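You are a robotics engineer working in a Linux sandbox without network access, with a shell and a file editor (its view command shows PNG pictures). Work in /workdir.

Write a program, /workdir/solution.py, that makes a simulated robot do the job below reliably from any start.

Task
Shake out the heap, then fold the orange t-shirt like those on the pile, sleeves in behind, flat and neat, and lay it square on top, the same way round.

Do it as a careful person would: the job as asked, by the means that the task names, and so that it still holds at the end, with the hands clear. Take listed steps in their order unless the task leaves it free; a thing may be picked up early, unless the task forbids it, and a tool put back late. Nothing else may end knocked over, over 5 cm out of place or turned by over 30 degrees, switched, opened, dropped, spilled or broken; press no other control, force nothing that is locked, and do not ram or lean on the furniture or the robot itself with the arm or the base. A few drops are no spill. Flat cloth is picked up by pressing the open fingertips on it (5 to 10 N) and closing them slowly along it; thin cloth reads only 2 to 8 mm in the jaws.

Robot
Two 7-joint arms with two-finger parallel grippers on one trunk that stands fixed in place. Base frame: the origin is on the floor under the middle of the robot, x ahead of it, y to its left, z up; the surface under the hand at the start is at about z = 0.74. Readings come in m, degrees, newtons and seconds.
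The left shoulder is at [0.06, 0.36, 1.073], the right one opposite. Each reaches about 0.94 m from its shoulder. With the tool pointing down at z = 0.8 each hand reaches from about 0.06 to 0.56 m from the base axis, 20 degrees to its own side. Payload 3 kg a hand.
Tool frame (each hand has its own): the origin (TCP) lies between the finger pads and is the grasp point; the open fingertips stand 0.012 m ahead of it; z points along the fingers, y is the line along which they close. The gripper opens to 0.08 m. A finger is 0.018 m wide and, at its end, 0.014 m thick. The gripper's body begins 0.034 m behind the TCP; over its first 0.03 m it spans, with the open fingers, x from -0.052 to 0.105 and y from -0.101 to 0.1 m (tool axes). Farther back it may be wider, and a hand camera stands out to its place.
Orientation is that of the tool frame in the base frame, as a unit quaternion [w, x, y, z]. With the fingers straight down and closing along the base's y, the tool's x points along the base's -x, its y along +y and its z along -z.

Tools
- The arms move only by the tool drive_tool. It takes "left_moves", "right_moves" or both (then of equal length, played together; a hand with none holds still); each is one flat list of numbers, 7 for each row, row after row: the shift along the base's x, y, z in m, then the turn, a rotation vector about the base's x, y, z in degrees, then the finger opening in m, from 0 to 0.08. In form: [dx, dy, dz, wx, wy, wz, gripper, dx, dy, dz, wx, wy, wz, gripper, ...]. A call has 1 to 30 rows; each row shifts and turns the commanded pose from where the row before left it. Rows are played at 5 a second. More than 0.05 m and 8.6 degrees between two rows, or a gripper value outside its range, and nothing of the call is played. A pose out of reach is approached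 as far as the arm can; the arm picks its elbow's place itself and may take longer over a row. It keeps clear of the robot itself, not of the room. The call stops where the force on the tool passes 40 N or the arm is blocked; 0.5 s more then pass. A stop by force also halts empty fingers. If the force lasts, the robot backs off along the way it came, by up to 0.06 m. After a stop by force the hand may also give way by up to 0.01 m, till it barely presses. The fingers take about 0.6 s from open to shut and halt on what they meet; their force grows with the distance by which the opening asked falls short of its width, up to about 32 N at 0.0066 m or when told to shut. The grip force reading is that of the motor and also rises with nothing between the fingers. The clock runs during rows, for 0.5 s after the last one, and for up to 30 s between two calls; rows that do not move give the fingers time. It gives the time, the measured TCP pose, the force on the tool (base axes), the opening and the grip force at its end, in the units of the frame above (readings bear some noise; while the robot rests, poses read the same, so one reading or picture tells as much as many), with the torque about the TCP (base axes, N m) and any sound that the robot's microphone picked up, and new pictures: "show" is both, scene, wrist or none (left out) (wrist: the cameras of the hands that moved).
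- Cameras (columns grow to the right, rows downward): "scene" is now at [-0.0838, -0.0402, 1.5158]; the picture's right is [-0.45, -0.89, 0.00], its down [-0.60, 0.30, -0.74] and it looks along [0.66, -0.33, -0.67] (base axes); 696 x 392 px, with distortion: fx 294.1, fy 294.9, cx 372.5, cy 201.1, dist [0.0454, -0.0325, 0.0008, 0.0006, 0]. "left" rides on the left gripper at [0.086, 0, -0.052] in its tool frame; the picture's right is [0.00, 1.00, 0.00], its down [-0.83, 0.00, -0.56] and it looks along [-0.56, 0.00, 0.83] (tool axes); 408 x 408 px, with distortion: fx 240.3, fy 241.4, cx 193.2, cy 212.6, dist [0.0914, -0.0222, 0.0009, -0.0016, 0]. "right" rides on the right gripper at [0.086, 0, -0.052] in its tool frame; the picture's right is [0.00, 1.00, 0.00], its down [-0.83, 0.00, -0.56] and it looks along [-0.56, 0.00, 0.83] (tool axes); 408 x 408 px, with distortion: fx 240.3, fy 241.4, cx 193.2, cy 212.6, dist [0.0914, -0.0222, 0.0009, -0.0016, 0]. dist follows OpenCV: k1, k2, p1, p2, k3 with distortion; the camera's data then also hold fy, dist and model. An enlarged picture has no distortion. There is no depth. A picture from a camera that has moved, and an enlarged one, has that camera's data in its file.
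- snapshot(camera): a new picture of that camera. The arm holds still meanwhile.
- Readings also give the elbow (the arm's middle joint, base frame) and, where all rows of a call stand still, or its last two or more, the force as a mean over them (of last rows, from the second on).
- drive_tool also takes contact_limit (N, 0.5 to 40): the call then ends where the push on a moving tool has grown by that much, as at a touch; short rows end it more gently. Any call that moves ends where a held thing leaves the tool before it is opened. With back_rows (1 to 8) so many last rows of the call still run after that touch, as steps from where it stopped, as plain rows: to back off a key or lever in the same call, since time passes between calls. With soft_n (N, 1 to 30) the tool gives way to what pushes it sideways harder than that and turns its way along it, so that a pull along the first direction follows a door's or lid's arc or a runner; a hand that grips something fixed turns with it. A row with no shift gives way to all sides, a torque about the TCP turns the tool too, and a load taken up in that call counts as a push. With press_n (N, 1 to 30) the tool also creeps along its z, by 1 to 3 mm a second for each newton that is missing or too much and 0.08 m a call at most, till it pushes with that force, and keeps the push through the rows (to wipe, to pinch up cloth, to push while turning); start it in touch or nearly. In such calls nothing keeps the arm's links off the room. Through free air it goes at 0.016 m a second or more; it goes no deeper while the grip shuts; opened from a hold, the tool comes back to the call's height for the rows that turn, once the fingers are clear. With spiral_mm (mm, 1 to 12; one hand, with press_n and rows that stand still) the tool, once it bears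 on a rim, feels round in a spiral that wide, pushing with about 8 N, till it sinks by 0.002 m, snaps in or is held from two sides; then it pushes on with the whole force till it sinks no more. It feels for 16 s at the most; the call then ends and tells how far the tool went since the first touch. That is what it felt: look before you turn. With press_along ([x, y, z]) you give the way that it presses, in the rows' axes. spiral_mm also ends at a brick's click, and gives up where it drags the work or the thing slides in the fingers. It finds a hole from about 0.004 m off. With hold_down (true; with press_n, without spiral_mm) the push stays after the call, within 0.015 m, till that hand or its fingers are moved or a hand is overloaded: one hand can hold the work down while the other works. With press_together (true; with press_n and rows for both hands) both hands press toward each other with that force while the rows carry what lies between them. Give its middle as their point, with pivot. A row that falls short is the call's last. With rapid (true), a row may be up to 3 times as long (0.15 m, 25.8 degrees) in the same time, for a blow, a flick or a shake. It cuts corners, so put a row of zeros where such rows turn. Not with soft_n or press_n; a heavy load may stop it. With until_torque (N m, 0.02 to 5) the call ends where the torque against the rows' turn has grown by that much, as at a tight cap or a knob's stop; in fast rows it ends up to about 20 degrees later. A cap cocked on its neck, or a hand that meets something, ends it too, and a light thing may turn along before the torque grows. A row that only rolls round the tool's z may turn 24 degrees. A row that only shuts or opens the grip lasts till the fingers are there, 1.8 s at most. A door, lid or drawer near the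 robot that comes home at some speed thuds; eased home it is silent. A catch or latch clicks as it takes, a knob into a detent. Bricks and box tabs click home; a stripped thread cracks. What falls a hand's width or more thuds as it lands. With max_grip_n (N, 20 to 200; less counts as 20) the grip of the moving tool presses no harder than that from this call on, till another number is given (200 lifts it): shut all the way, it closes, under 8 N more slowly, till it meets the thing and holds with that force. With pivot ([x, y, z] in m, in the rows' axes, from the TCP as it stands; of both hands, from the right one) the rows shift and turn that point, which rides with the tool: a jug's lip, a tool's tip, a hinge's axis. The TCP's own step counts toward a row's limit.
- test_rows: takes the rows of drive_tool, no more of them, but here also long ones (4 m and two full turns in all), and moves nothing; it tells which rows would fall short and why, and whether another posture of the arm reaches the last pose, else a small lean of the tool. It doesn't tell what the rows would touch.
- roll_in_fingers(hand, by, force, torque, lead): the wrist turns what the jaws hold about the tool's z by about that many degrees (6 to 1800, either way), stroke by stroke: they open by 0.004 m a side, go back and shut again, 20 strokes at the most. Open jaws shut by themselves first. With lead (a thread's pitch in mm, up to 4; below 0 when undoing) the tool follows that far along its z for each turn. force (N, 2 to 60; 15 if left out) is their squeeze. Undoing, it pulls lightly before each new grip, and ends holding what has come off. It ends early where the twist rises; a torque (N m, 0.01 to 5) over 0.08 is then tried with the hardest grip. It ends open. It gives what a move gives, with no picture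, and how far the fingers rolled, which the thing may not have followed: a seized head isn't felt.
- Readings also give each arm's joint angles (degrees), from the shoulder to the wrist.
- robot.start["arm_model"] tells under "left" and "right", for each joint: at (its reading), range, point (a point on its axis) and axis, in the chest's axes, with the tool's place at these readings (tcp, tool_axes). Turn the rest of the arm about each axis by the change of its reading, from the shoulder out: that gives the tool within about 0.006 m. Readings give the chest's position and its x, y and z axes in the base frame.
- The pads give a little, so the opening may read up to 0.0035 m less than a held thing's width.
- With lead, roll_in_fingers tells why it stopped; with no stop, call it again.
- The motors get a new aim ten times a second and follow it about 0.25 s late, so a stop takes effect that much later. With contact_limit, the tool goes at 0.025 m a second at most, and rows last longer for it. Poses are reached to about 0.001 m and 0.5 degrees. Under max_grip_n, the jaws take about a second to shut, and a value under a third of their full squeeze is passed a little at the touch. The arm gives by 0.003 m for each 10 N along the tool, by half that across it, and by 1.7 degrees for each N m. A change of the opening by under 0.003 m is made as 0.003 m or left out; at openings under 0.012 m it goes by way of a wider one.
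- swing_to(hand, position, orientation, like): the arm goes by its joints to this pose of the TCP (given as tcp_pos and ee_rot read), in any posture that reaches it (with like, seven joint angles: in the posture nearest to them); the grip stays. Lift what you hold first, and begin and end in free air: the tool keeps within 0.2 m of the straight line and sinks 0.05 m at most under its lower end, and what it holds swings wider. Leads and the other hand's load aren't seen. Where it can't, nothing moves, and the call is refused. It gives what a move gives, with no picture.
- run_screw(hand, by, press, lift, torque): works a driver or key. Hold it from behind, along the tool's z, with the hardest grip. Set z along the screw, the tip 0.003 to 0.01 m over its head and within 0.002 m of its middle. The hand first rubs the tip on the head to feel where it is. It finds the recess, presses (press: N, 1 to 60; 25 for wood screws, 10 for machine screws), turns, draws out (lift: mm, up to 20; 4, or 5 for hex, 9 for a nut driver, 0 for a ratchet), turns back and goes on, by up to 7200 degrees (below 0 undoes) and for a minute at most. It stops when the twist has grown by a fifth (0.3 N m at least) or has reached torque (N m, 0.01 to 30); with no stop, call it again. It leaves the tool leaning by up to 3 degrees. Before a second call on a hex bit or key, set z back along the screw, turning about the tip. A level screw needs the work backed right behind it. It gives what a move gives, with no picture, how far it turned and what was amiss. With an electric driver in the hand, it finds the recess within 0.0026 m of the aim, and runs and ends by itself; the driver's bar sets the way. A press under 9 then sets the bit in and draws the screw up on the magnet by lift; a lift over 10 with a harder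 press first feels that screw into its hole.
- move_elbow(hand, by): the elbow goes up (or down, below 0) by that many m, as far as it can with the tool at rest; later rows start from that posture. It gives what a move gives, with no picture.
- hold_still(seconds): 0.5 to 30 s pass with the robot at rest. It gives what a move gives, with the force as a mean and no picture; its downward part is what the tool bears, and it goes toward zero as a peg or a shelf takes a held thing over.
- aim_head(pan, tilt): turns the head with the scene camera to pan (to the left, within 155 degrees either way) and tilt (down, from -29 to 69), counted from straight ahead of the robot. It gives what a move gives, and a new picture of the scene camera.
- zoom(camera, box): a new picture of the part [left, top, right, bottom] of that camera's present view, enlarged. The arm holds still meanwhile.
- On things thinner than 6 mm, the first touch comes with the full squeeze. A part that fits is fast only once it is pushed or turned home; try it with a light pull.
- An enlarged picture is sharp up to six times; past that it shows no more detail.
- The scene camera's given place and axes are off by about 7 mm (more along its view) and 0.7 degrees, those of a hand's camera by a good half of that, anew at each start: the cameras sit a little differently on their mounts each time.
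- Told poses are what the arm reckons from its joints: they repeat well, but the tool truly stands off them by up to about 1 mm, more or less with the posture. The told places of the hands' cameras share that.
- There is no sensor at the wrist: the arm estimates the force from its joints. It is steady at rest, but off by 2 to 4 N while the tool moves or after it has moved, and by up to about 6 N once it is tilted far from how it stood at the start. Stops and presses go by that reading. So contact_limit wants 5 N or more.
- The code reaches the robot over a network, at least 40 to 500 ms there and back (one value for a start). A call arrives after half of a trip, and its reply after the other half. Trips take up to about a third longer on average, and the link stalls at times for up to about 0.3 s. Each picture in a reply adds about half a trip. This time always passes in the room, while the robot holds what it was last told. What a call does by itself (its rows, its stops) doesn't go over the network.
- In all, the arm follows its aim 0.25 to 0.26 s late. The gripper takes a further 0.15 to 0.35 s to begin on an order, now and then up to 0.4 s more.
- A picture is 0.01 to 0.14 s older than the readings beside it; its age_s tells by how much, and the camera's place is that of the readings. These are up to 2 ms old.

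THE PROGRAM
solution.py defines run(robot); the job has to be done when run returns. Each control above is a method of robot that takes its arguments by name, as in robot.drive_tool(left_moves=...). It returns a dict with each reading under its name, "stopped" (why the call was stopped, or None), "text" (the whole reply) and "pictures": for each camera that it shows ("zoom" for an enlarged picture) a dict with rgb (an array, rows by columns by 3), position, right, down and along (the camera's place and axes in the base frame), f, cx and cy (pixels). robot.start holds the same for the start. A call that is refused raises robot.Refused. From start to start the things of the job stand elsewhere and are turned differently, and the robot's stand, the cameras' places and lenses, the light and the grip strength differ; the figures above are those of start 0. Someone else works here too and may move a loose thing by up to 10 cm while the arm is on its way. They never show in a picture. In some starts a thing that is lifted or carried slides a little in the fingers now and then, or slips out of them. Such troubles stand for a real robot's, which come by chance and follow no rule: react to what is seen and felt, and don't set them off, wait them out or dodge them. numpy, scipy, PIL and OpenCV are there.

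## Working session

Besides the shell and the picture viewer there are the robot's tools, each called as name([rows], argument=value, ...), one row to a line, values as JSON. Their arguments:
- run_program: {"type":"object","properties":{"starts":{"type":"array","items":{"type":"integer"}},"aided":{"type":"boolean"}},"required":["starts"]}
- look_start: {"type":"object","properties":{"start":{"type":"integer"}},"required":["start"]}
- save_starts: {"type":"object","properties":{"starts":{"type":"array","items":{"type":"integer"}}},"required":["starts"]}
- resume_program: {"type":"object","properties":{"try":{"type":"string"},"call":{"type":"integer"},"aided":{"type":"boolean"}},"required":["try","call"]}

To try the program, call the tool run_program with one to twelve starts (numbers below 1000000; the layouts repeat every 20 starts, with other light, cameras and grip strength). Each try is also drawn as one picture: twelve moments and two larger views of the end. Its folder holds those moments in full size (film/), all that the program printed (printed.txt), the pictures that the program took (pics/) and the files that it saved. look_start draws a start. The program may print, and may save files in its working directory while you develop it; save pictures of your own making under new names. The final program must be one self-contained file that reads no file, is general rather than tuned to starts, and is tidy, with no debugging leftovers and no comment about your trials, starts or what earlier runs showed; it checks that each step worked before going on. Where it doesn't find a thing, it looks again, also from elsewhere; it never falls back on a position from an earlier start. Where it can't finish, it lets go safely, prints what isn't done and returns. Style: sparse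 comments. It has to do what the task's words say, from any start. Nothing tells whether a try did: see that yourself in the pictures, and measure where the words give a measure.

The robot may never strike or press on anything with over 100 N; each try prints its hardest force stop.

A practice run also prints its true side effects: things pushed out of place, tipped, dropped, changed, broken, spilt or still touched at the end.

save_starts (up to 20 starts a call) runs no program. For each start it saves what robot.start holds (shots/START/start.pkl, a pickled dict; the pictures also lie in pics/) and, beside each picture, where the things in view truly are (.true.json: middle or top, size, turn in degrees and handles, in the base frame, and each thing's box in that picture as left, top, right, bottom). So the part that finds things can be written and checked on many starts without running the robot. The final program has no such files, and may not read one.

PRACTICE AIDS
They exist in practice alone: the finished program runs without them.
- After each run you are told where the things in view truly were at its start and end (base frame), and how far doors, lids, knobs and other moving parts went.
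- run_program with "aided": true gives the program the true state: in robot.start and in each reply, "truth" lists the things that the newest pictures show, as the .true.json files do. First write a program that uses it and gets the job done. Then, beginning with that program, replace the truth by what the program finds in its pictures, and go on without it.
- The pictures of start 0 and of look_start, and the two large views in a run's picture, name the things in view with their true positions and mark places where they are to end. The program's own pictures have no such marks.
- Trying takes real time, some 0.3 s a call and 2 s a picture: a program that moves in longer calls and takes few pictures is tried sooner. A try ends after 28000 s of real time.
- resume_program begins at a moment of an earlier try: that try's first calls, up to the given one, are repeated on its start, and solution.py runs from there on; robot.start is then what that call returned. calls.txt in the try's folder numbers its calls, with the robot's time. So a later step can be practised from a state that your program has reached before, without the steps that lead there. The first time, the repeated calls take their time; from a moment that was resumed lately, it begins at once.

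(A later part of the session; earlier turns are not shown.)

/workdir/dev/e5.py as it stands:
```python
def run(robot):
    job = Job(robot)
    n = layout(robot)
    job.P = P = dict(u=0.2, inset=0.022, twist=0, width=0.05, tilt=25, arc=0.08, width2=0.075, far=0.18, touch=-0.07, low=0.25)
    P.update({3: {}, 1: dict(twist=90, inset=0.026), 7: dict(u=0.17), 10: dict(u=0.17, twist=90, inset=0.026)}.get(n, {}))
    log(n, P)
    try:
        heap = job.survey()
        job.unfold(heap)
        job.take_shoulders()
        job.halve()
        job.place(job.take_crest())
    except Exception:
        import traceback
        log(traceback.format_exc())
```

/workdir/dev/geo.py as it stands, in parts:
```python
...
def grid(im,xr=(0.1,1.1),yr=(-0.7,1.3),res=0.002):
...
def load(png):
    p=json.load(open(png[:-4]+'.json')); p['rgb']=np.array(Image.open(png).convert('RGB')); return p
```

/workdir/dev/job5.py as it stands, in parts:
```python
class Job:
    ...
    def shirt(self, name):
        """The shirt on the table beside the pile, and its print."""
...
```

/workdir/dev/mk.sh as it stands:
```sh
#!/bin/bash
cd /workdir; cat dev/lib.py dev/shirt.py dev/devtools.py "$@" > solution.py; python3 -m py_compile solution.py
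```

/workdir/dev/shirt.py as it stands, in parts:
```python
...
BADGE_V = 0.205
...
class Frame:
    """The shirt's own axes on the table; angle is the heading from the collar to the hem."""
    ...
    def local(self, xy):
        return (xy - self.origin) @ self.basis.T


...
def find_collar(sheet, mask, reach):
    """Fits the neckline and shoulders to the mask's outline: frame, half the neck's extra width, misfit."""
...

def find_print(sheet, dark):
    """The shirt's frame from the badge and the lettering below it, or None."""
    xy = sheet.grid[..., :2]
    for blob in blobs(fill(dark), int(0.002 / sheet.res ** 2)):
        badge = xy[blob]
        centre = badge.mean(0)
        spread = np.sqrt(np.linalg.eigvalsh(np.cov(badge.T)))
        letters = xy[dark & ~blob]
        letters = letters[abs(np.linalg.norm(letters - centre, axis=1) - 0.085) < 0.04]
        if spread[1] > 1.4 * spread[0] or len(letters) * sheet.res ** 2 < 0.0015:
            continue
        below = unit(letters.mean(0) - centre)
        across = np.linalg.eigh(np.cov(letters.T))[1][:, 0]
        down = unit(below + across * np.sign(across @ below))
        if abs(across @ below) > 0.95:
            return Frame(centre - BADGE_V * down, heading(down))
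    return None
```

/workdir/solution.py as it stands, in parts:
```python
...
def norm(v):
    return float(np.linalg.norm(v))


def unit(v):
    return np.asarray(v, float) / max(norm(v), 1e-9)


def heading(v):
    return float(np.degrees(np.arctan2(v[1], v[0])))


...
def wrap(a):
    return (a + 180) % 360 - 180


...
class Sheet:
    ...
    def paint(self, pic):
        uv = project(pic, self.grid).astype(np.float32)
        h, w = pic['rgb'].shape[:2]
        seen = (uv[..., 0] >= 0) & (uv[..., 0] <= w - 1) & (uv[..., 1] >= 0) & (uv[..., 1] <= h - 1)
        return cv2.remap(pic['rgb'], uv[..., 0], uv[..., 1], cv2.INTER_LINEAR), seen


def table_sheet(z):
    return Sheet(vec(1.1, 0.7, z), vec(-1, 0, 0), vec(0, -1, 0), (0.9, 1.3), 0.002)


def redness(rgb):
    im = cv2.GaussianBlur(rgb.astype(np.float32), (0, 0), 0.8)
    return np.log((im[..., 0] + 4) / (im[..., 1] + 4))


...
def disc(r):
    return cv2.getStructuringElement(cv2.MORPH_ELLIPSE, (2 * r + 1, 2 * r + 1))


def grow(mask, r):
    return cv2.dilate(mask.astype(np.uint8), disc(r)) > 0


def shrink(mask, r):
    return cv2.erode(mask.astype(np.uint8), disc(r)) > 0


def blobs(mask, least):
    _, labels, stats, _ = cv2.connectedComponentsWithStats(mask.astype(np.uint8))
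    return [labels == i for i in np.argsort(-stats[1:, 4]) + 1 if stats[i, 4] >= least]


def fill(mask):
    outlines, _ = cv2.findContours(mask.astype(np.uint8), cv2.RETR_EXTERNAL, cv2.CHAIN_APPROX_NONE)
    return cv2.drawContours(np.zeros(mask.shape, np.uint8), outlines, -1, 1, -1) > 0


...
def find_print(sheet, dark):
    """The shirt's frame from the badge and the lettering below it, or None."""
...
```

View /workdir/start0/pics/000_scene.png

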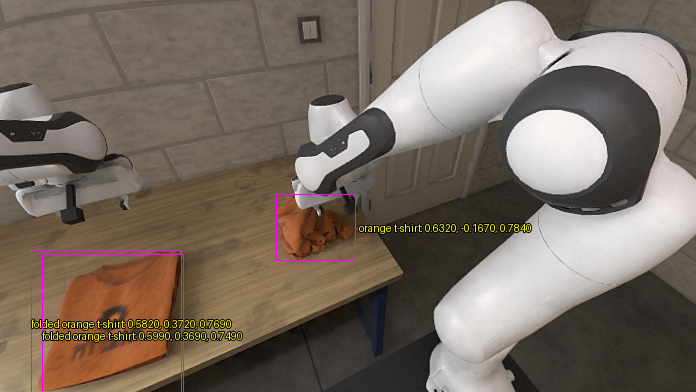

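```bash
cd /workdir && ls runs/012_start1 runs/012_start1/film && cat runs/012_start1/log.txt | cut -c1-220 && cat dev/top.py dev/sheet.py dev/fakerun.py dev/e6.py; ls shots | head -30
```

```text
runs/012_start1:
calls.txt
d00_survey.pkl
d02_tail.pkl
d04_diagonal.pkl
d05_shoulder.pkl
d07_halved.pkl
film
film.png
log.txt
pics
printed.txt
solution.py
v01_start.png
v02_heap.png
v03_tail.png
v04_held.png
v05_diagonal.png
v06_shoulder.png
v07_hang.png
v08_halved.png

runs/012_start1/film:
00_0s.png
01_14s.png
02_27s.png
03_42s.png
04_56s.png
05_63s.png
06_76s.png
07_90s.png
08_106s.png
09_122s.png
10_136s.png
11_148s.png
1 {'u': 0.2, 'inset': 0.026, 'twist': 90, 'width': 0.05, 'tilt': 25, 'arc': 0.08, 'width2': 0.075, 'far': 0.18, 'touch': -0.07, 'low': 0.25}
calibration [163, 32, 117, 127, 181, 183] 0.31 0.7387 {'scene': [0.0017, -0.0049, -0.007, -0.0029, -0.0136, 0.0035], 'left': [-0.0028, 0.0016, -0.0007, -0.0068, 0.0043, 0.0005], 'right': [0.0022, 0.0023, -0.0024, -0.001,
[19.9] heap: l [0.45, 0.58, 1.07] o=0.08 r [0.632, -0.184, 1.098] o=0.08
      joints [-13, -18, -15, 137, -5, 60, -25] [4, 16, 13, 93, 0, 84, 18] force [-1.1, 0.3, 0.6] [-1.8, 0.5, 2.2]
      truth [[0.538, -0.175, 0.743], [0.642, -0.149, 0.742], [0.551, -0.292, 0.752], [0.563, -0.108, 0.741]] neck [0.741, -0.199, 0.744] open 0.12 top 0.884
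[27.1] pinched: l [0.45, 0.579, 1.07] o=0.08 r [0.578, -0.298, 0.754] o=0.0048
      joints [-13, -18, -15, 137, -5, 60, -25] [-2, 32, 7, 130, -12, 18, -46] force [-1.3, -1.6, -0.3] [0.0, -0.2, 6.1]
      truth [[0.538, -0.175, 0.743], [0.642, -0.149, 0.742], [0.573, -0.303, 0.741], [0.563, -0.108, 0.741]] neck [0.741, -0.199, 0.744] open 0.11 top 0.884
[41.8] tail: l [0.45, 0.58, 1.069] o=0.08 r [0.691, -0.216, 1.309] o=0.0046
      joints [-13, -18, -15, 137, -5, 60, -25] [1, 12, 14, 71, -3, 85, -30] force [-1.0, -0.6, 0.5] [-1.5, -0.7, 0.0]
      truth [[0.615, -0.023, 0.742], [0.66, -0.214, 0.785], [0.689, -0.219, 1.294], [0.575, -0.163, 0.753]] neck [0.714, -0.124, 1.008] open 0.1 top 1.321
[50.5] pinched: l [0.634, -0.03, 0.754] o=0.0044 r [0.691, -0.216, 1.308] o=0.0046
      joints [25, 52, 11, 89, -13, 40, -12] [1, 12, 14, 71, -3, 85, -30] force [-2.8, -0.7, 6.8] [0.7, -0.7, -0.6]
      truth [[0.626, -0.018, 0.741], [0.662, -0.215, 0.785], [0.689, -0.218, 1.294], [0.574, -0.163, 0.753]] neck [0.708, -0.125, 1.008] open 0.09 top 1.32
[57.7] stretch 0.603 sag 0.154: l [0.6, 0.241, 1.38] o=0.0044 r [0.6, -0.362, 1.379] o=0.0044
      joints [2, 2, 11, 71, -1, 100, -77] [-9, 2, 9, 72, 0, 102, -90] force [-1.0, -2.2, 0.7] [-1.0, 0.6, 0.1]
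      truth [[0.602, 0.255, 1.366], [0.588, 0.097, 1.12], [0.599, -0.368, 1.365], [0.604, 0.055, 0.877]] neck [0.588, -0.269, 1.067] open 0.16 top 1.391
[63.0] stretch 0.699 sag 0.096: l [0.6, 0.29, 1.378] o=0.0044 r [0.6, -0.41, 1.379] o=0.0044
      joints [0, 2, 8, 72, 0, 101, -82] [-11, 1, 6, 72, 0, 101, -95] force [-1.2, -2.1, 0.3] [0.0, -0.5, -0.6]
      truth [[0.602, 0.304, 1.365], [0.569, 0.023, 1.031], [0.6, -0.416, 1.365], [0.603, 0.051, 0.899]] neck [0.593, -0.284, 1.073] open 0.15 top 1.39
[65.1] stretch 0.736 sag 0.058: l [0.6, 0.307, 1.38] o=0.0044 r [0.6, -0.428, 1.378] o=0.0044
      joints [-1, 2, 7, 71, 0, 102, -84] [-12, 2, 5, 71, 0, 101, -97] force [-0.7, -3.1, -1.4] [1.2, 0.9, 0.2]
      truth [[0.601, 0.322, 1.366], [0.578, 0.017, 1.049], [0.6, -0.434, 1.365], [0.605, 0.052, 0.913]] neck [0.592, -0.288, 1.078] open 0.14 top 1.391
[67.0] stretch 0.751 sag 0.030: l [0.6, 0.316, 1.379] o=0.0044 r [0.6, -0.435, 1.38] o=0.0044
      joints [-2, 2, 6, 72, 0, 101, -85] [-12, 1, 4, 72, 0, 100, -98] force [-1.0, -2.4, -1.7] [0.2, 0.5, -1.3]
      truth [[0.601, 0.33, 1.365], [0.58, 0.013, 1.058], [0.6, -0.441, 1.366], [0.607, 0.051, 0.918]] neck [0.592, -0.289, 1.081] open 0.12 top 1.391
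collar [ 0.66  -0.193] 132 0.0031 0.0013 print 1125 [-0.007  0.227] hem [-0.211  0.657]
[76.2] diagonal: l [0.38, 0.437, 0.813] o=0.0042 r [0.38, -0.313, 0.814] o=0.0044
      joints [-12, 3, -2, 168, -1, 9, -103] [-3, 2, 10, 169, -2, 9, -80] force [0.1, -2.0, 1.3] [2.2, -0.9, 1.0]
      truth [[0.381, 0.452, 0.798], [0.639, 0.135, 0.742], [0.379, -0.319, 0.799], [0.809, 0.162, 0.741]] neck [0.645, -0.179, 0.742] open 0.62 top 0.825
collar [ 0.662 -0.192] 133 0.0016 0.0017
[81.9] shoulder: l [0.38, 0.437, 0.872] o=0.0596 r [0.42, -0.551, 0.939] o=0.0604
      joints [-12, -12, -2, 169, 0, 24, -104] [-30, -11, 2, 154, 1, 38, -28] force [-1.1, -0.8, -0.8] [-0.5, 0.1, 1.2]
      truth [[0.399, 0.446, 0.756], [0.639, 0.135, 0.741], [0.339, -0.306, 0.737], [0.809, 0.162, 0.741]] neck [0.646, -0.178, 0.742] open 0.64 top 0.798
[100.0] pinched: l [0.755, 0.006, 0.754] o=0.007 r [0.457, -0.266, 0.754] o=0.0038
      joints [25, 70, 3, 53, -3, 57, -110] [2, 23, 7, 151, -19, 7, -15] force [-3.4, -0.1, 8.0] [-0.4, -1.3, 5.9]
      truth [[0.399, 0.441, 0.757], [0.641, 0.132, 0.741], [0.346, -0.31, 0.738], [0.815, 0.149, 0.741]] neck [0.647, -0.179, 0.742] open 0.62 top 0.797
[113.1] hang: l [0.761, 0.249, 1.423] o=0.0032 r [0.759, -0.15, 1.424] o=0.0036
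      joints [15, 10, -7, 71, 2, 55, -82] [3, 12, 17, 71, -5, 49, -71] force [-0.8, -1.8, -0.3] [-1.1, -0.7, 0.0]
      truth [[0.747, 0.288, 0.825], [0.773, -0.153, 0.822], [0.771, -0.204, 1.275], [0.737, 0.296, 1.279]] neck [0.8, 0.044, 1.383] open 0.1 top 1.439
  stopped: stopped in row 6 (left hand): the force on the tool passed its limit at 48 N (the readings
  short left [0.676 0.25  0.769] [0.6773 0.246  0.799 ] [12.9, 49.2, -4.7, 82.6, 7.8, 73.3, -85.2]
[124.1] halved: l [0.677, 0.246, 0.799] o=0.0032 r [0.673, -0.151, 0.78] o=0.0036
      joints [13, 49, -5, 83, 8, 73, -85] [6, 56, 15, 76, -5, 74, -70] force [-4.1, -1.5, 6.9] [1.5, 0.3, -1.2]
      truth [[0.767, 0.263, 0.758], [0.782, -0.152, 0.742], [0.57, -0.184, 0.741], [0.559, 0.346, 0.78]] neck [0.692, 0.048, 0.746] open 0.48 top 0.817
collar [ 0.706 -0.203] 113 -0.0011 0.0035
crest -0.09000000000000001 0.45400000000000007 0.79
[136.4] halved: l [0.5, 0.55, 0.989] o=0.0352 r [0.45, -0.5, 0.939] o=0.0348
      joints [-19, -5, -4, 138, 0, 48, -23] [-22, -10, 2, 152, 1, 38, -20] force [-0.1, -1.3, -0.8] [-0.8, -0.8, -0.3]
      truth [[0.773, 0.263, 0.759], [0.782, -0.152, 0.742], [0.57, -0.184, 0.741], [0.567, 0.341, 0.78]] neck [0.692, 0.047, 0.746] open 0.48 top 0.817
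[146.8] pinched: l [0.764, -0.092, 0.758] o=0.0044 r [0.476, -0.089, 0.757] o=0.006
      joints [27, 78, 12, 44, -16, 44, 38] [13, 30, 16, 134, -27, 18, 52] force [-2.3, -0.4, 8.3] [-0.3, -1.4, 9.2]
      truth [[0.775, 0.247, 0.75], [0.786, -0.139, 0.746], [0.57, -0.184, 0.741], [0.573, 0.337, 0.78]] neck [0.708, 0.029, 0.747] open 0.47 top 0.813
Traceback (most recent call last):
  File "solution.py", line 770, in run
    job.place(job.take_crest())
    ~~~~~~~~~^^^^^^^^^^^^^^^^^^
  File "solution.py", line 722, in place
    pile = max((o for o in b.state['truth'] if o['name'].startswith('folded')), key=lambda o: o['centre'][2])
ValueError: max() iterable argument is empty

import sys,glob,pickle; sys.path.insert(0,'/workdir')
import solution as S, numpy as np, cv2
# usage: top.py out cols x0 x1 y0 y1 z res globs
out,cols=sys.argv[1],int(sys.argv[2]); x0,x1,y0,y1,z,res=map(float,sys.argv[3:9])
ims=[]
for g in sys.argv[9:]:
    for f in sorted(glob.glob(g)):
        d=pickle.load(open(f,'rb')); sh=S.Sheet(S.vec(x1,y1,z),S.vec(-1,0,0),S.vec(0,-1,0),(x1-x0,y1-y0),res)
        im=np.ascontiguousarray(sh.paint(d['pic'])[0][...,::-1])
        for x in np.arange(np.ceil(x0*10),x1*10)/10:
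            r=int((x1-x)/res); cv2.line(im,(0,r),(8,r),(255,255,0)); cv2.putText(im,'%.1f'%x,(10,r+4),0,0.35,(255,255,0))
        for y in np.arange(np.ceil(y0*10),y1*10)/10:
            c=int((y1-y)/res); cv2.line(im,(c,im.shape[0]-8),(c,im.shape[0]),(255,255,0)); cv2.putText(im,'%.1f'%y,(c-10,im.shape[0]-10),0,0.35,(255,255,0))
        cv2.putText(im,f[5:-4],(40,12),0,0.4,(0,255,255)); ims.append(im)
while len(ims)%cols: ims.append(ims[0]*0)
cv2.imwrite(out,np.vstack([np.hstack(ims[i:i+cols]) for i in range(0,len(ims),cols)]))
import sys, glob
from PIL import Image, ImageDraw
# usage: sheet.py out cols width files...
out,cols,w=sys.argv[1],int(sys.argv[2]),int(sys.argv[3])
fs=[f for g in sys.argv[4:] for f in sorted(glob.glob(g))]
ims=[Image.open(f).convert('RGB') for f in fs]
ims=[i.resize((w,int(i.height*w/i.width)),Image.LANCZOS) for i in ims]
rows=[ims[i:i+cols] for i in range(0,len(ims),cols)]
W=Image.new('RGB',(w*cols,sum(max(i.height for i in r) for r in rows)))
y=0;k=0
for r in rows:
    for j,i in enumerate(r):
        W.paste(i,(j*w,y)); ImageDraw.Draw(W).text((j*w+2,y+2),fs[k].replace('runs/','').replace('/pics','').replace('.png',''),fill=(255,255,0)); k+=1
    y+=max(i.height for i in r)
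W.save(out)
# dry run against a kinematic stub, to catch plain errors
import sys,os,pickle,glob; sys.path.insert(0,'/workdir'); os.makedirs('/tmp/fr',exist_ok=True); os.chdir('/tmp/fr')
import solution as S, numpy as np, cv2
from scipy.spatial.transform import Rotation as Rot
class R:
    class Refused(Exception): pass
    def __init__(s):
        s.start=pickle.load(open('/workdir/shots/1/start.pkl','rb')); s.s=dict(s.start); s.t=0
        s.s['truth']=[dict(name='orange t-shirt',own_corners=[[0,0,0]]*4,neck=0,lies_open=0,top_z=0),dict(name='folded',centre=[.594,.395,.769],yaw=-84)]
    def drive_tool(s,left_moves=None,right_moves=None,rapid=False,**k):
        if left_moves and right_moves: assert len(left_moves)==len(right_moves)
        for h,m in (('left',left_moves),('right',right_moves)):
            if m:
                m=np.reshape(m,(-1,7)); f=3 if rapid else 1
                assert len(m)<=30 and np.linalg.norm(m[:,:3],axis=1).max()<=0.05*f and np.linalg.norm(m[:,3:6],axis=1).max()<=8.6*f,m
                w,x,y,z=s.s[h+'_ee_rot']; r=Rot.from_quat([x,y,z,w])
                for row in m: r=Rot.from_rotvec(row[3:6],degrees=True)*r
                x,y,z,w=r.as_quat(); s.s[h+'_ee_rot']=[w,x,y,z]; s.s[h+'_tcp_pos']=list(np.array(s.s[h+'_tcp_pos'])+m[:,:3].sum(0)); s.s[h+'_opening']=max(m[-1,6],0.003); n=len(m)
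        s.s['time']=round(s.s['time']+n*0.2+0.6,1); s.s['stopped']=None
        return dict(s.s)
    def swing_to(s,hand,position,orientation,like):
        s.s[hand+'_tcp_pos']=position; s.s[hand+'_ee_rot']=orientation; s.s['time']+=4; return dict(s.s)
    def aim_head(s,**k): return dict(s.s)
    def snapshot(s,camera): return dict(s.s)
    def zoom(s,**k): return dict(pictures=dict(zoom=s.start['pictures']['scene']))
if __name__=='__main__':
    if os.path.exists('log.txt'): os.remove('log.txt')
    r=R(); j=S.Job(r); j.P=dict(u=0.2, inset=0.022, twist=0, width=0.05, tilt=25, arc=0.08, width2=0.075, far=0.18, touch=-0.07, low=0.25)
    j.sheet=S.table_sheet(.74); j.xy=j.sheet.grid[...,:2]; j.wood=.2; j.pile_y=.2; j.edge_y=-.38
    d=pickle.load(open('/workdir/runs/008_start1/d05_shoulder.pkl','rb'))
    im,seen=j.sheet.paint(d['pic']); X,Y=j.xy[...,0],j.xy[...,1]
    raw=(S.redness(im)>d['wood']+0.18)&seen; m=S.fill(S.blobs(raw&(Y<0.16),2000)[0]); j.im=im
    j.shirt=lambda name:(m,m&~raw)
    j.take_heap=lambda h:j.pinch({'right':(S.vec(.6,-.3),50.)})
    print(j.unfold(None)); j.take_shoulders(); j.halve()
    m=(abs(X-.57)<.17)&(abs(Y-.05)<.24)
    j.place(j.take_crest()); print(r.s['time'])
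def run(robot):
    b = Body(robot)
    z, gap = 0.74, 0.28
    b.swing('left', vec(0.70, -0.08, z + 0.2), 0.0)
    b.swing('right', vec(0.42, -0.08, z + 0.2), 0.0)
    note(b, 'ready')

    def pose(h, p, spin, tilt):
        return p, b.attitude(h, p, spin, tilt)

    for centre, yaw in ((vec(0.589, 0.382), -9), (vec(0.594, 0.395), 6)):
        base = centre + (-0.161 + gap / 2) * toward(yaw)
        for tl in (0, -25, -45, -65):
            for tr in (30, 50, 70):
                def station(s, height, l, r):
                    return {h: pose(h, at(base + s * toward(yaw + 90) + SIDE[h] * gap / 2 * toward(yaw), z + 0.039 + height), yaw, (l if h == 'left' else r) * toward(yaw + 90)) for h in HANDS}
                reach = next(s for s in np.arange(0.18, -0.1, -0.005) if norm(station(s, 0.27, 0, 0)['right'][0] - b.shoulder['right']) < 0.925)
                stops = [station(-0.38, 0.3, tl * .6, tr * .6), station(-0.3, 0.45, tl, tr), station(-0.2, 0.55, tl, tr), station(-0.1, 0.55, tl, tr), station(-0.07, 0.48, tl, tr), station(0.035, 0.36, tl, max(tr, 50)),
                         station(reach, 0.28, tl, 65), station(reach, 0.24, tl, 65), station(0, 0.15, tl / 2, 45), station(-0.1, 0.035, 15, 30)]
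                last = {h: (b.pos(h), b.rot(h)) for h in HANDS}
                rows = {h: [] for h in HANDS}
                for s in stops:
                    for h, (d, w) in steps(last, s).items():
                        rows[h] += [float(v) for v in (*d, *w, 0.08)]
                    last = s
                try:
                    r = robot.test_rows(left_moves=rows['left'], right_moves=rows['right'])
                    log(yaw, tl, tr, round(reach, 3), r['text'][:420].replace('\n', ' | '))
                except robot.Refused as e:
                    log(yaw, tl, tr, 'refused', e)
0
1
10
11
12
13
14
15
16
17
18
19
2
3
4
5
6
7
8
9
```

```bash
cd /workdir && python3 dev/top.py /tmp/a.png 2 0.3 0.9 -0.35 0.6 0.745 0.0015 'runs/012_*/d07_halved.pkl' && python3 dev/sheet.py /tmp/b.png 4 400 'runs/012_*/v07_hang.png'
```

```text
(no output)
```

View /tmp/a.png

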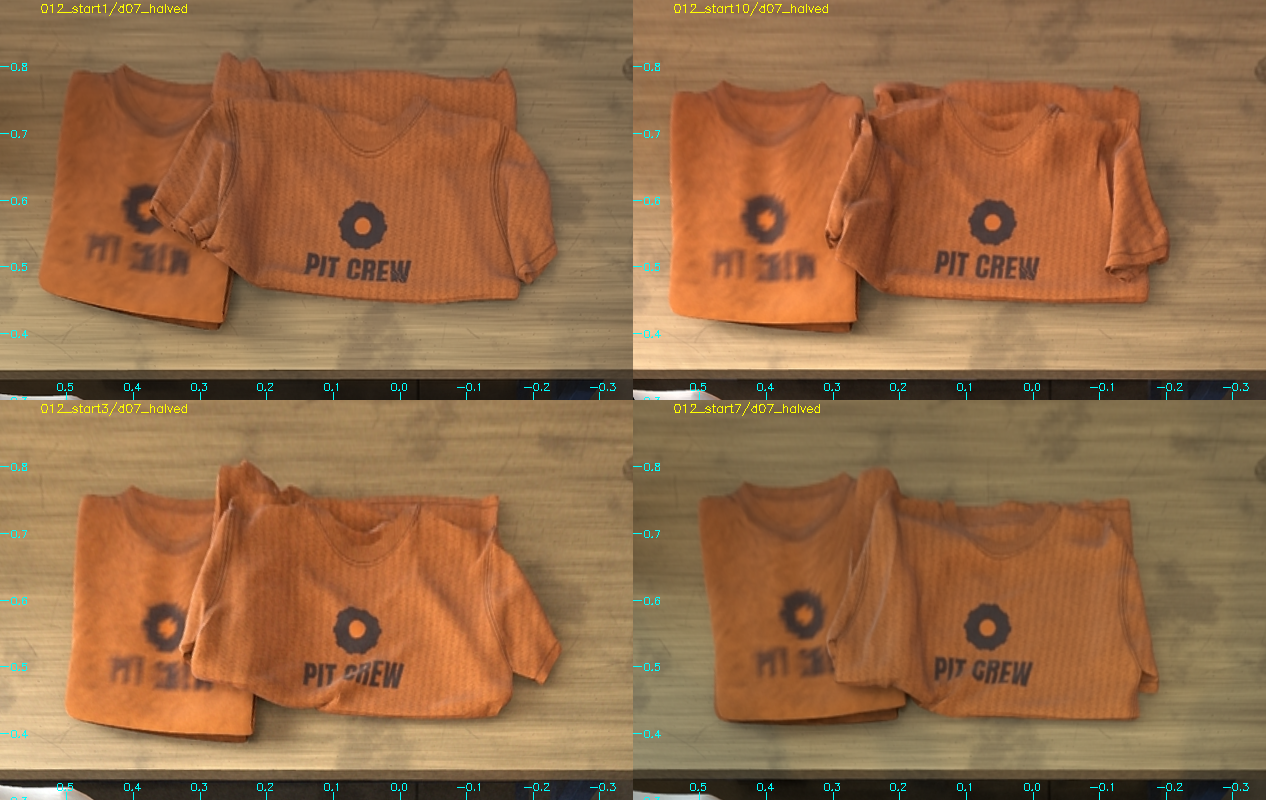

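View /tmp/b.png

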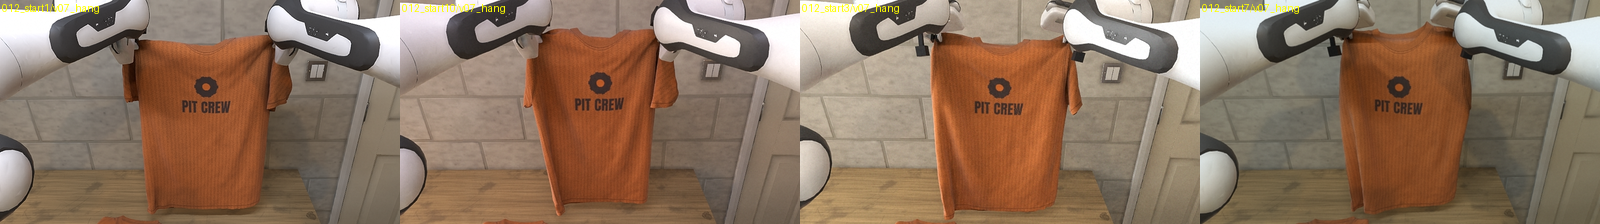

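```bash
cd /workdir && cat > /tmp/tp.py <<'E'
import sys,glob,pickle; sys.path.insert(0,'/workdir')
import solution as S, numpy as np, cv2
ims=[]
for f in sorted(glob.glob('runs/012_*/d0[457]_*.pkl'))+sorted(glob.glob('runs/008_*/d*_shoulder.pkl')):
    d=pickle.load(open(f,'rb')); sh=S.table_sheet(d['z']); im,seen=sh.paint(d['pic'])
    pile=d.get('pile', sh.grid[...,1]>0.2)
    orange=(S.redness(im)>d['wood']+0.18)&seen&~pile
    m=S.blobs(S.fill(orange),300)[0]; dark=m&~orange
    fr=S.find_print(sh,dark)
    print(f, None if fr is None else (fr.origin.round(3),round(fr.angle)), [int(b.sum()) for b in S.blobs(S.fill(dark),50)])
    v=im.copy(); v[dark]=(0,255,255); ims.append(v[100:400,150:600,::-1])
while len(ims)%4: ims.append(ims[0]*0)
cv2.imwrite('/tmp/a.png',np.vstack([np.hstack(ims[i:i+4]) for i in range(0,len(ims),4)]))
E
dev/mk.sh dev/job5.py dev/e5.py; python3 /tmp/tp.py
```

```text
runs/012_start1/d04_diagonal.pkl (array([ 0.678, -0.186]), 134) [729, 150, 132, 107, 61]
runs/012_start1/d05_shoulder.pkl (array([ 0.674, -0.187]), 133) [741, 257, 155, 103]
runs/012_start1/d07_halved.pkl (array([0.772, 0.044]), 176) [900, 201, 143, 135, 64]
runs/012_start10/d04_diagonal.pkl (array([ 0.649, -0.157]), 133) [826, 414, 135, 72]
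runs/012_start10/d05_shoulder.pkl (array([ 0.655, -0.147]), 135) [814, 423, 167, 115]
runs/012_start10/d07_halved.pkl (array([0.777, 0.049]), 177) [871, 379, 168, 138]
runs/012_start3/d04_diagonal.pkl (array([ 0.67 , -0.212]), 132) [707, 130, 125, 102, 63, 55]
runs/012_start3/d05_shoulder.pkl None [677, 199, 140, 114]
runs/012_start3/d07_halved.pkl (array([0.763, 0.072]), -178) [852, 190, 118, 64]
runs/012_start7/d04_diagonal.pkl (array([ 0.671, -0.186]), 137) [751, 115, 103, 87]
runs/012_start7/d05_shoulder.pkl None [632, 123, 106, 89]
runs/012_start7/d07_halved.pkl None [829, 121, 106]
runs/008_start0/d05_shoulder.pkl (array([ 0.687, -0.281]), 135) [759, 167, 128, 90, 55]
runs/008_start1/d05_shoulder.pkl None [614, 140, 113, 61, 53]
runs/008_start10/d05_shoulder.pkl (array([ 0.673, -0.236]), 136) [821, 423, 181, 132]
runs/008_start11/d05_shoulder.pkl (array([ 0.678, -0.199]), 140) [837, 325, 163, 106]
runs/008_start14/d05_shoulder.pkl None [781, 117, 71]
runs/008_start2/d05_shoulder.pkl None [693, 110, 98, 66]
runs/008_start3/d05_shoulder.pkl (array([ 0.676, -0.302]), 134) [769, 164, 161, 123, 61]
runs/008_start4/d05_shoulder.pkl (array([ 0.677, -0.277]), 135) [712, 347, 176, 96]
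runs/008_start5/d10_shoulder.pkl None [814, 113, 54]
runs/008_start6/d05_shoulder.pkl (array([ 0.678, -0.255]), 137) [717, 165, 129, 76]
runs/008_start7/d05_shoulder.pkl (array([ 0.657, -0.267]), 137) [786, 125, 105, 87, 57, 53]
runs/008_start8/d05_shoulder.pkl (array([ 0.68 , -0.249]), 131) [723, 138, 130, 90, 55]
```

View /tmp/a.png

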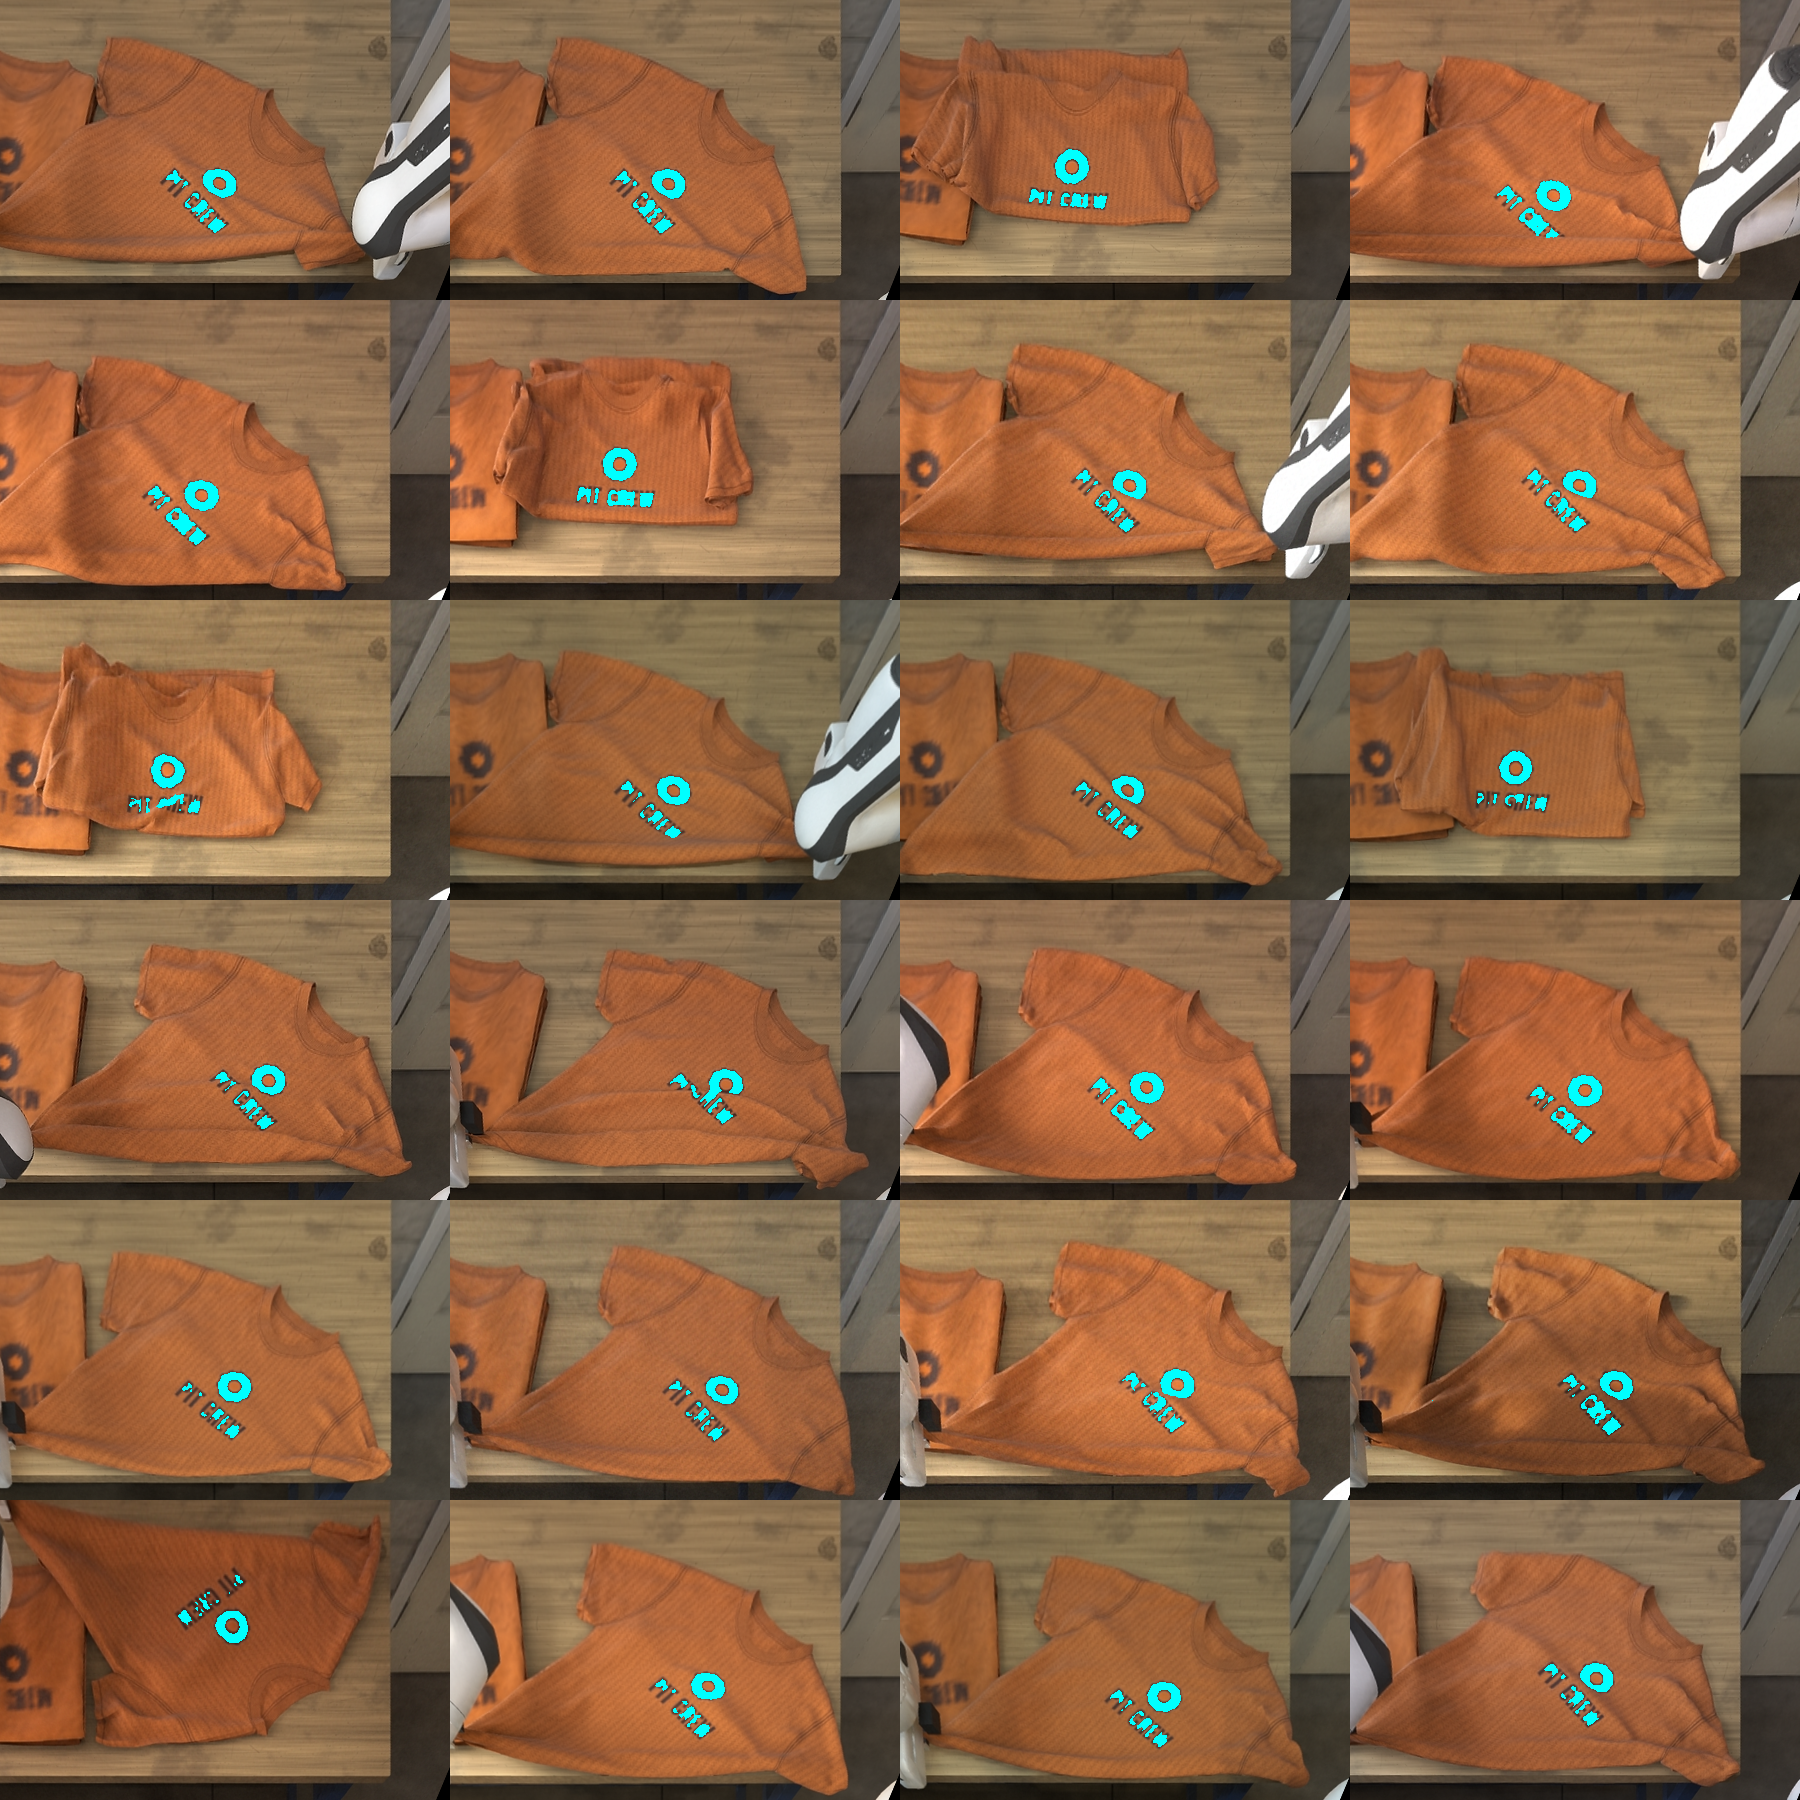

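```bash
cd /workdir && python3 - <<'E'
s=open('dev/shirt.py').read()
i=s.index('def find_print')
s=s[:i]+'''def ink(im, mask):
    red = cv2.GaussianBlur(im[..., 0].astype(np.float32), (0, 0), 0.6)
    return (red < 0.68 * cv2.morphologyEx(red, cv2.MORPH_CLOSE, disc(12))) & shrink(mask, 2)


def find_print(sheet, dark):
    """The shirt's frame from the badge and the lettering below it, or None."""
    xy = sheet.grid[..., :2]
    solid = grow(shrink(fill(dark), 9), 9)
    for blob in blobs(solid, int(0.0016 / sheet.res ** 2)):
        badge = xy[blob]
        centre = badge.mean(0)
        spread = np.sqrt(np.linalg.eigvalsh(np.cov(badge.T)))
        letters = xy[dark & ~grow(blob, 3)]
        letters = letters[np.linalg.norm(letters - centre, axis=1) < 0.125]
        if spread[1] > 1.7 * spread[0] or len(letters) * sheet.res ** 2 < 0.0012:
            continue
        down = unit(np.median(letters, 0) - centre)
        for _ in range(3):
            depth = (letters - centre) @ down
            row = letters[abs(depth - np.median(depth)) < 0.028]
            across = np.linalg.eigh(np.cov(row.T))[1][:, 0]
            down = across * np.sign(across @ down)
        if unit(row.mean(0) - centre) @ down > 0.93 and len(row) > 0.6 * len(letters):
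            return Frame(centre - BADGE_V * down, heading(down))
    return None
'''
open('dev/shirt.py','w').write(s)
E
cat > /tmp/tp.py <<'E'
import sys,glob,pickle; sys.path.insert(0,'/workdir')
import solution as S, numpy as np, cv2
ims=[]
for f in sorted(glob.glob('runs/012_*/d0[457]_*.pkl'))+sorted(glob.glob('runs/008_*/d*_shoulder.pkl')):
    d=pickle.load(open(f,'rb')); sh=S.table_sheet(d['z']); im,seen=sh.paint(d['pic'])
    pile=d.get('pile', sh.grid[...,1]>0.2)
    orange=(S.redness(im)>d['wood']+0.18)&seen&~pile
    m=S.blobs(S.fill(orange),300)[0]; dark=S.ink(im,m)
    fr=S.find_print(sh,dark)
    c,w,mis=S.find_collar(sh,m,0.2)
    print(f[5:-4], None if fr is None else (fr.origin.round(3),round(fr.angle), fr.local(c.origin).round(3), round(S.wrap(c.angle-fr.angle))), int(dark.sum()))
    v=im.copy(); v[dark]=(0,255,255); ims.append(cv2.resize(v[130:380,200:520,::-1],None,fx=.6,fy=.6,interpolation=cv2.INTER_AREA))
while len(ims)%6: ims.append(ims[0]*0)
cv2.imwrite('/tmp/a.png',np.vstack([np.hstack(ims[i:i+6]) for i in range(0,len(ims),6)]))
E
dev/mk.sh dev/job5.py dev/e5.py; python3 /tmp/tp.py
```

```text
012_start1/d04_diagonal (array([ 0.676, -0.188]), 133, array([0.014, 0.008]), -2) 1661
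012_start1/d05_shoulder (array([ 0.671, -0.189]), 132, array([0.009, 0.004]), 0) 1669
012_start1/d07_halved (array([0.772, 0.039]), 175, array([0.246, 0.051]), -55) 1699
012_start10/d04_diagonal (array([ 0.664, -0.142]), 139, array([0.027, 0.008]), -3) 1558
012_start10/d05_shoulder (array([ 0.655, -0.148]), 135, array([0.018, 0.004]), 0) 1805
012_start10/d07_halved (array([0.777, 0.044]), 175, array([0.244, 0.12 ]), -72) 1904
012_start3/d04_diagonal (array([ 0.675, -0.208]), 134, array([0.02 , 0.013]), -3) 1588
012_start3/d05_shoulder (array([ 0.677, -0.207]), 134, array([0.021, 0.012]), -3) 1589
012_start3/d07_halved (array([0.763, 0.062]), 179, array([0.243, 0.08 ]), -54) 1535
012_start7/d04_diagonal (array([ 0.671, -0.185]), 138, array([0.026, 0.009]), -3) 1470
012_start7/d05_shoulder (array([ 0.68 , -0.189]), 140, array([0.027, 0.015]), -4) 1531
012_start7/d07_halved (array([0.769, 0.053]), 175, array([0.246, 0.147]), -76) 1524
008_start0/d05_shoulder (array([ 0.684, -0.284]), 134, array([0.002, 0.01 ]), 0) 1651
008_start1/d05_shoulder (array([ 0.702, -0.273]), 144, array([0.045, 0.016]), -11) 1463
008_start10/d05_shoulder (array([ 0.669, -0.239]), 134, array([ 0.009, -0.002]), 2) 1727
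008_start11/d05_shoulder (array([ 0.674, -0.204]), 139, array([ 0.011, -0.004]), 1) 1674
008_start14/d05_shoulder (array([ 0.682, -0.202]), 139, array([ 0.014, -0.005]), 2) 1581
008_start2/d05_shoulder (array([ 0.662, -0.293]), 133, array([0.016, 0.001]), 1) 1555
008_start3/d05_shoulder (array([ 0.676, -0.302]), 134, array([0.016, 0.007]), -2) 1541
008_start4/d05_shoulder (array([ 0.673, -0.281]), 134, array([0.01 , 0.009]), -1) 2204
008_start5/d10_shoulder (array([ 0.483, -0.186]), 37, array([-0.002, -0.008]), 0) 1823
008_start6/d05_shoulder (array([ 0.672, -0.262]), 134, array([0.01 , 0.004]), 0) 1496
008_start7/d05_shoulder (array([ 0.657, -0.267]), 137, array([0.017, 0.003]), -1) 1551
008_start8/d05_shoulder (array([ 0.684, -0.246]), 132, array([0.017, 0.007]), -3) 1641
```

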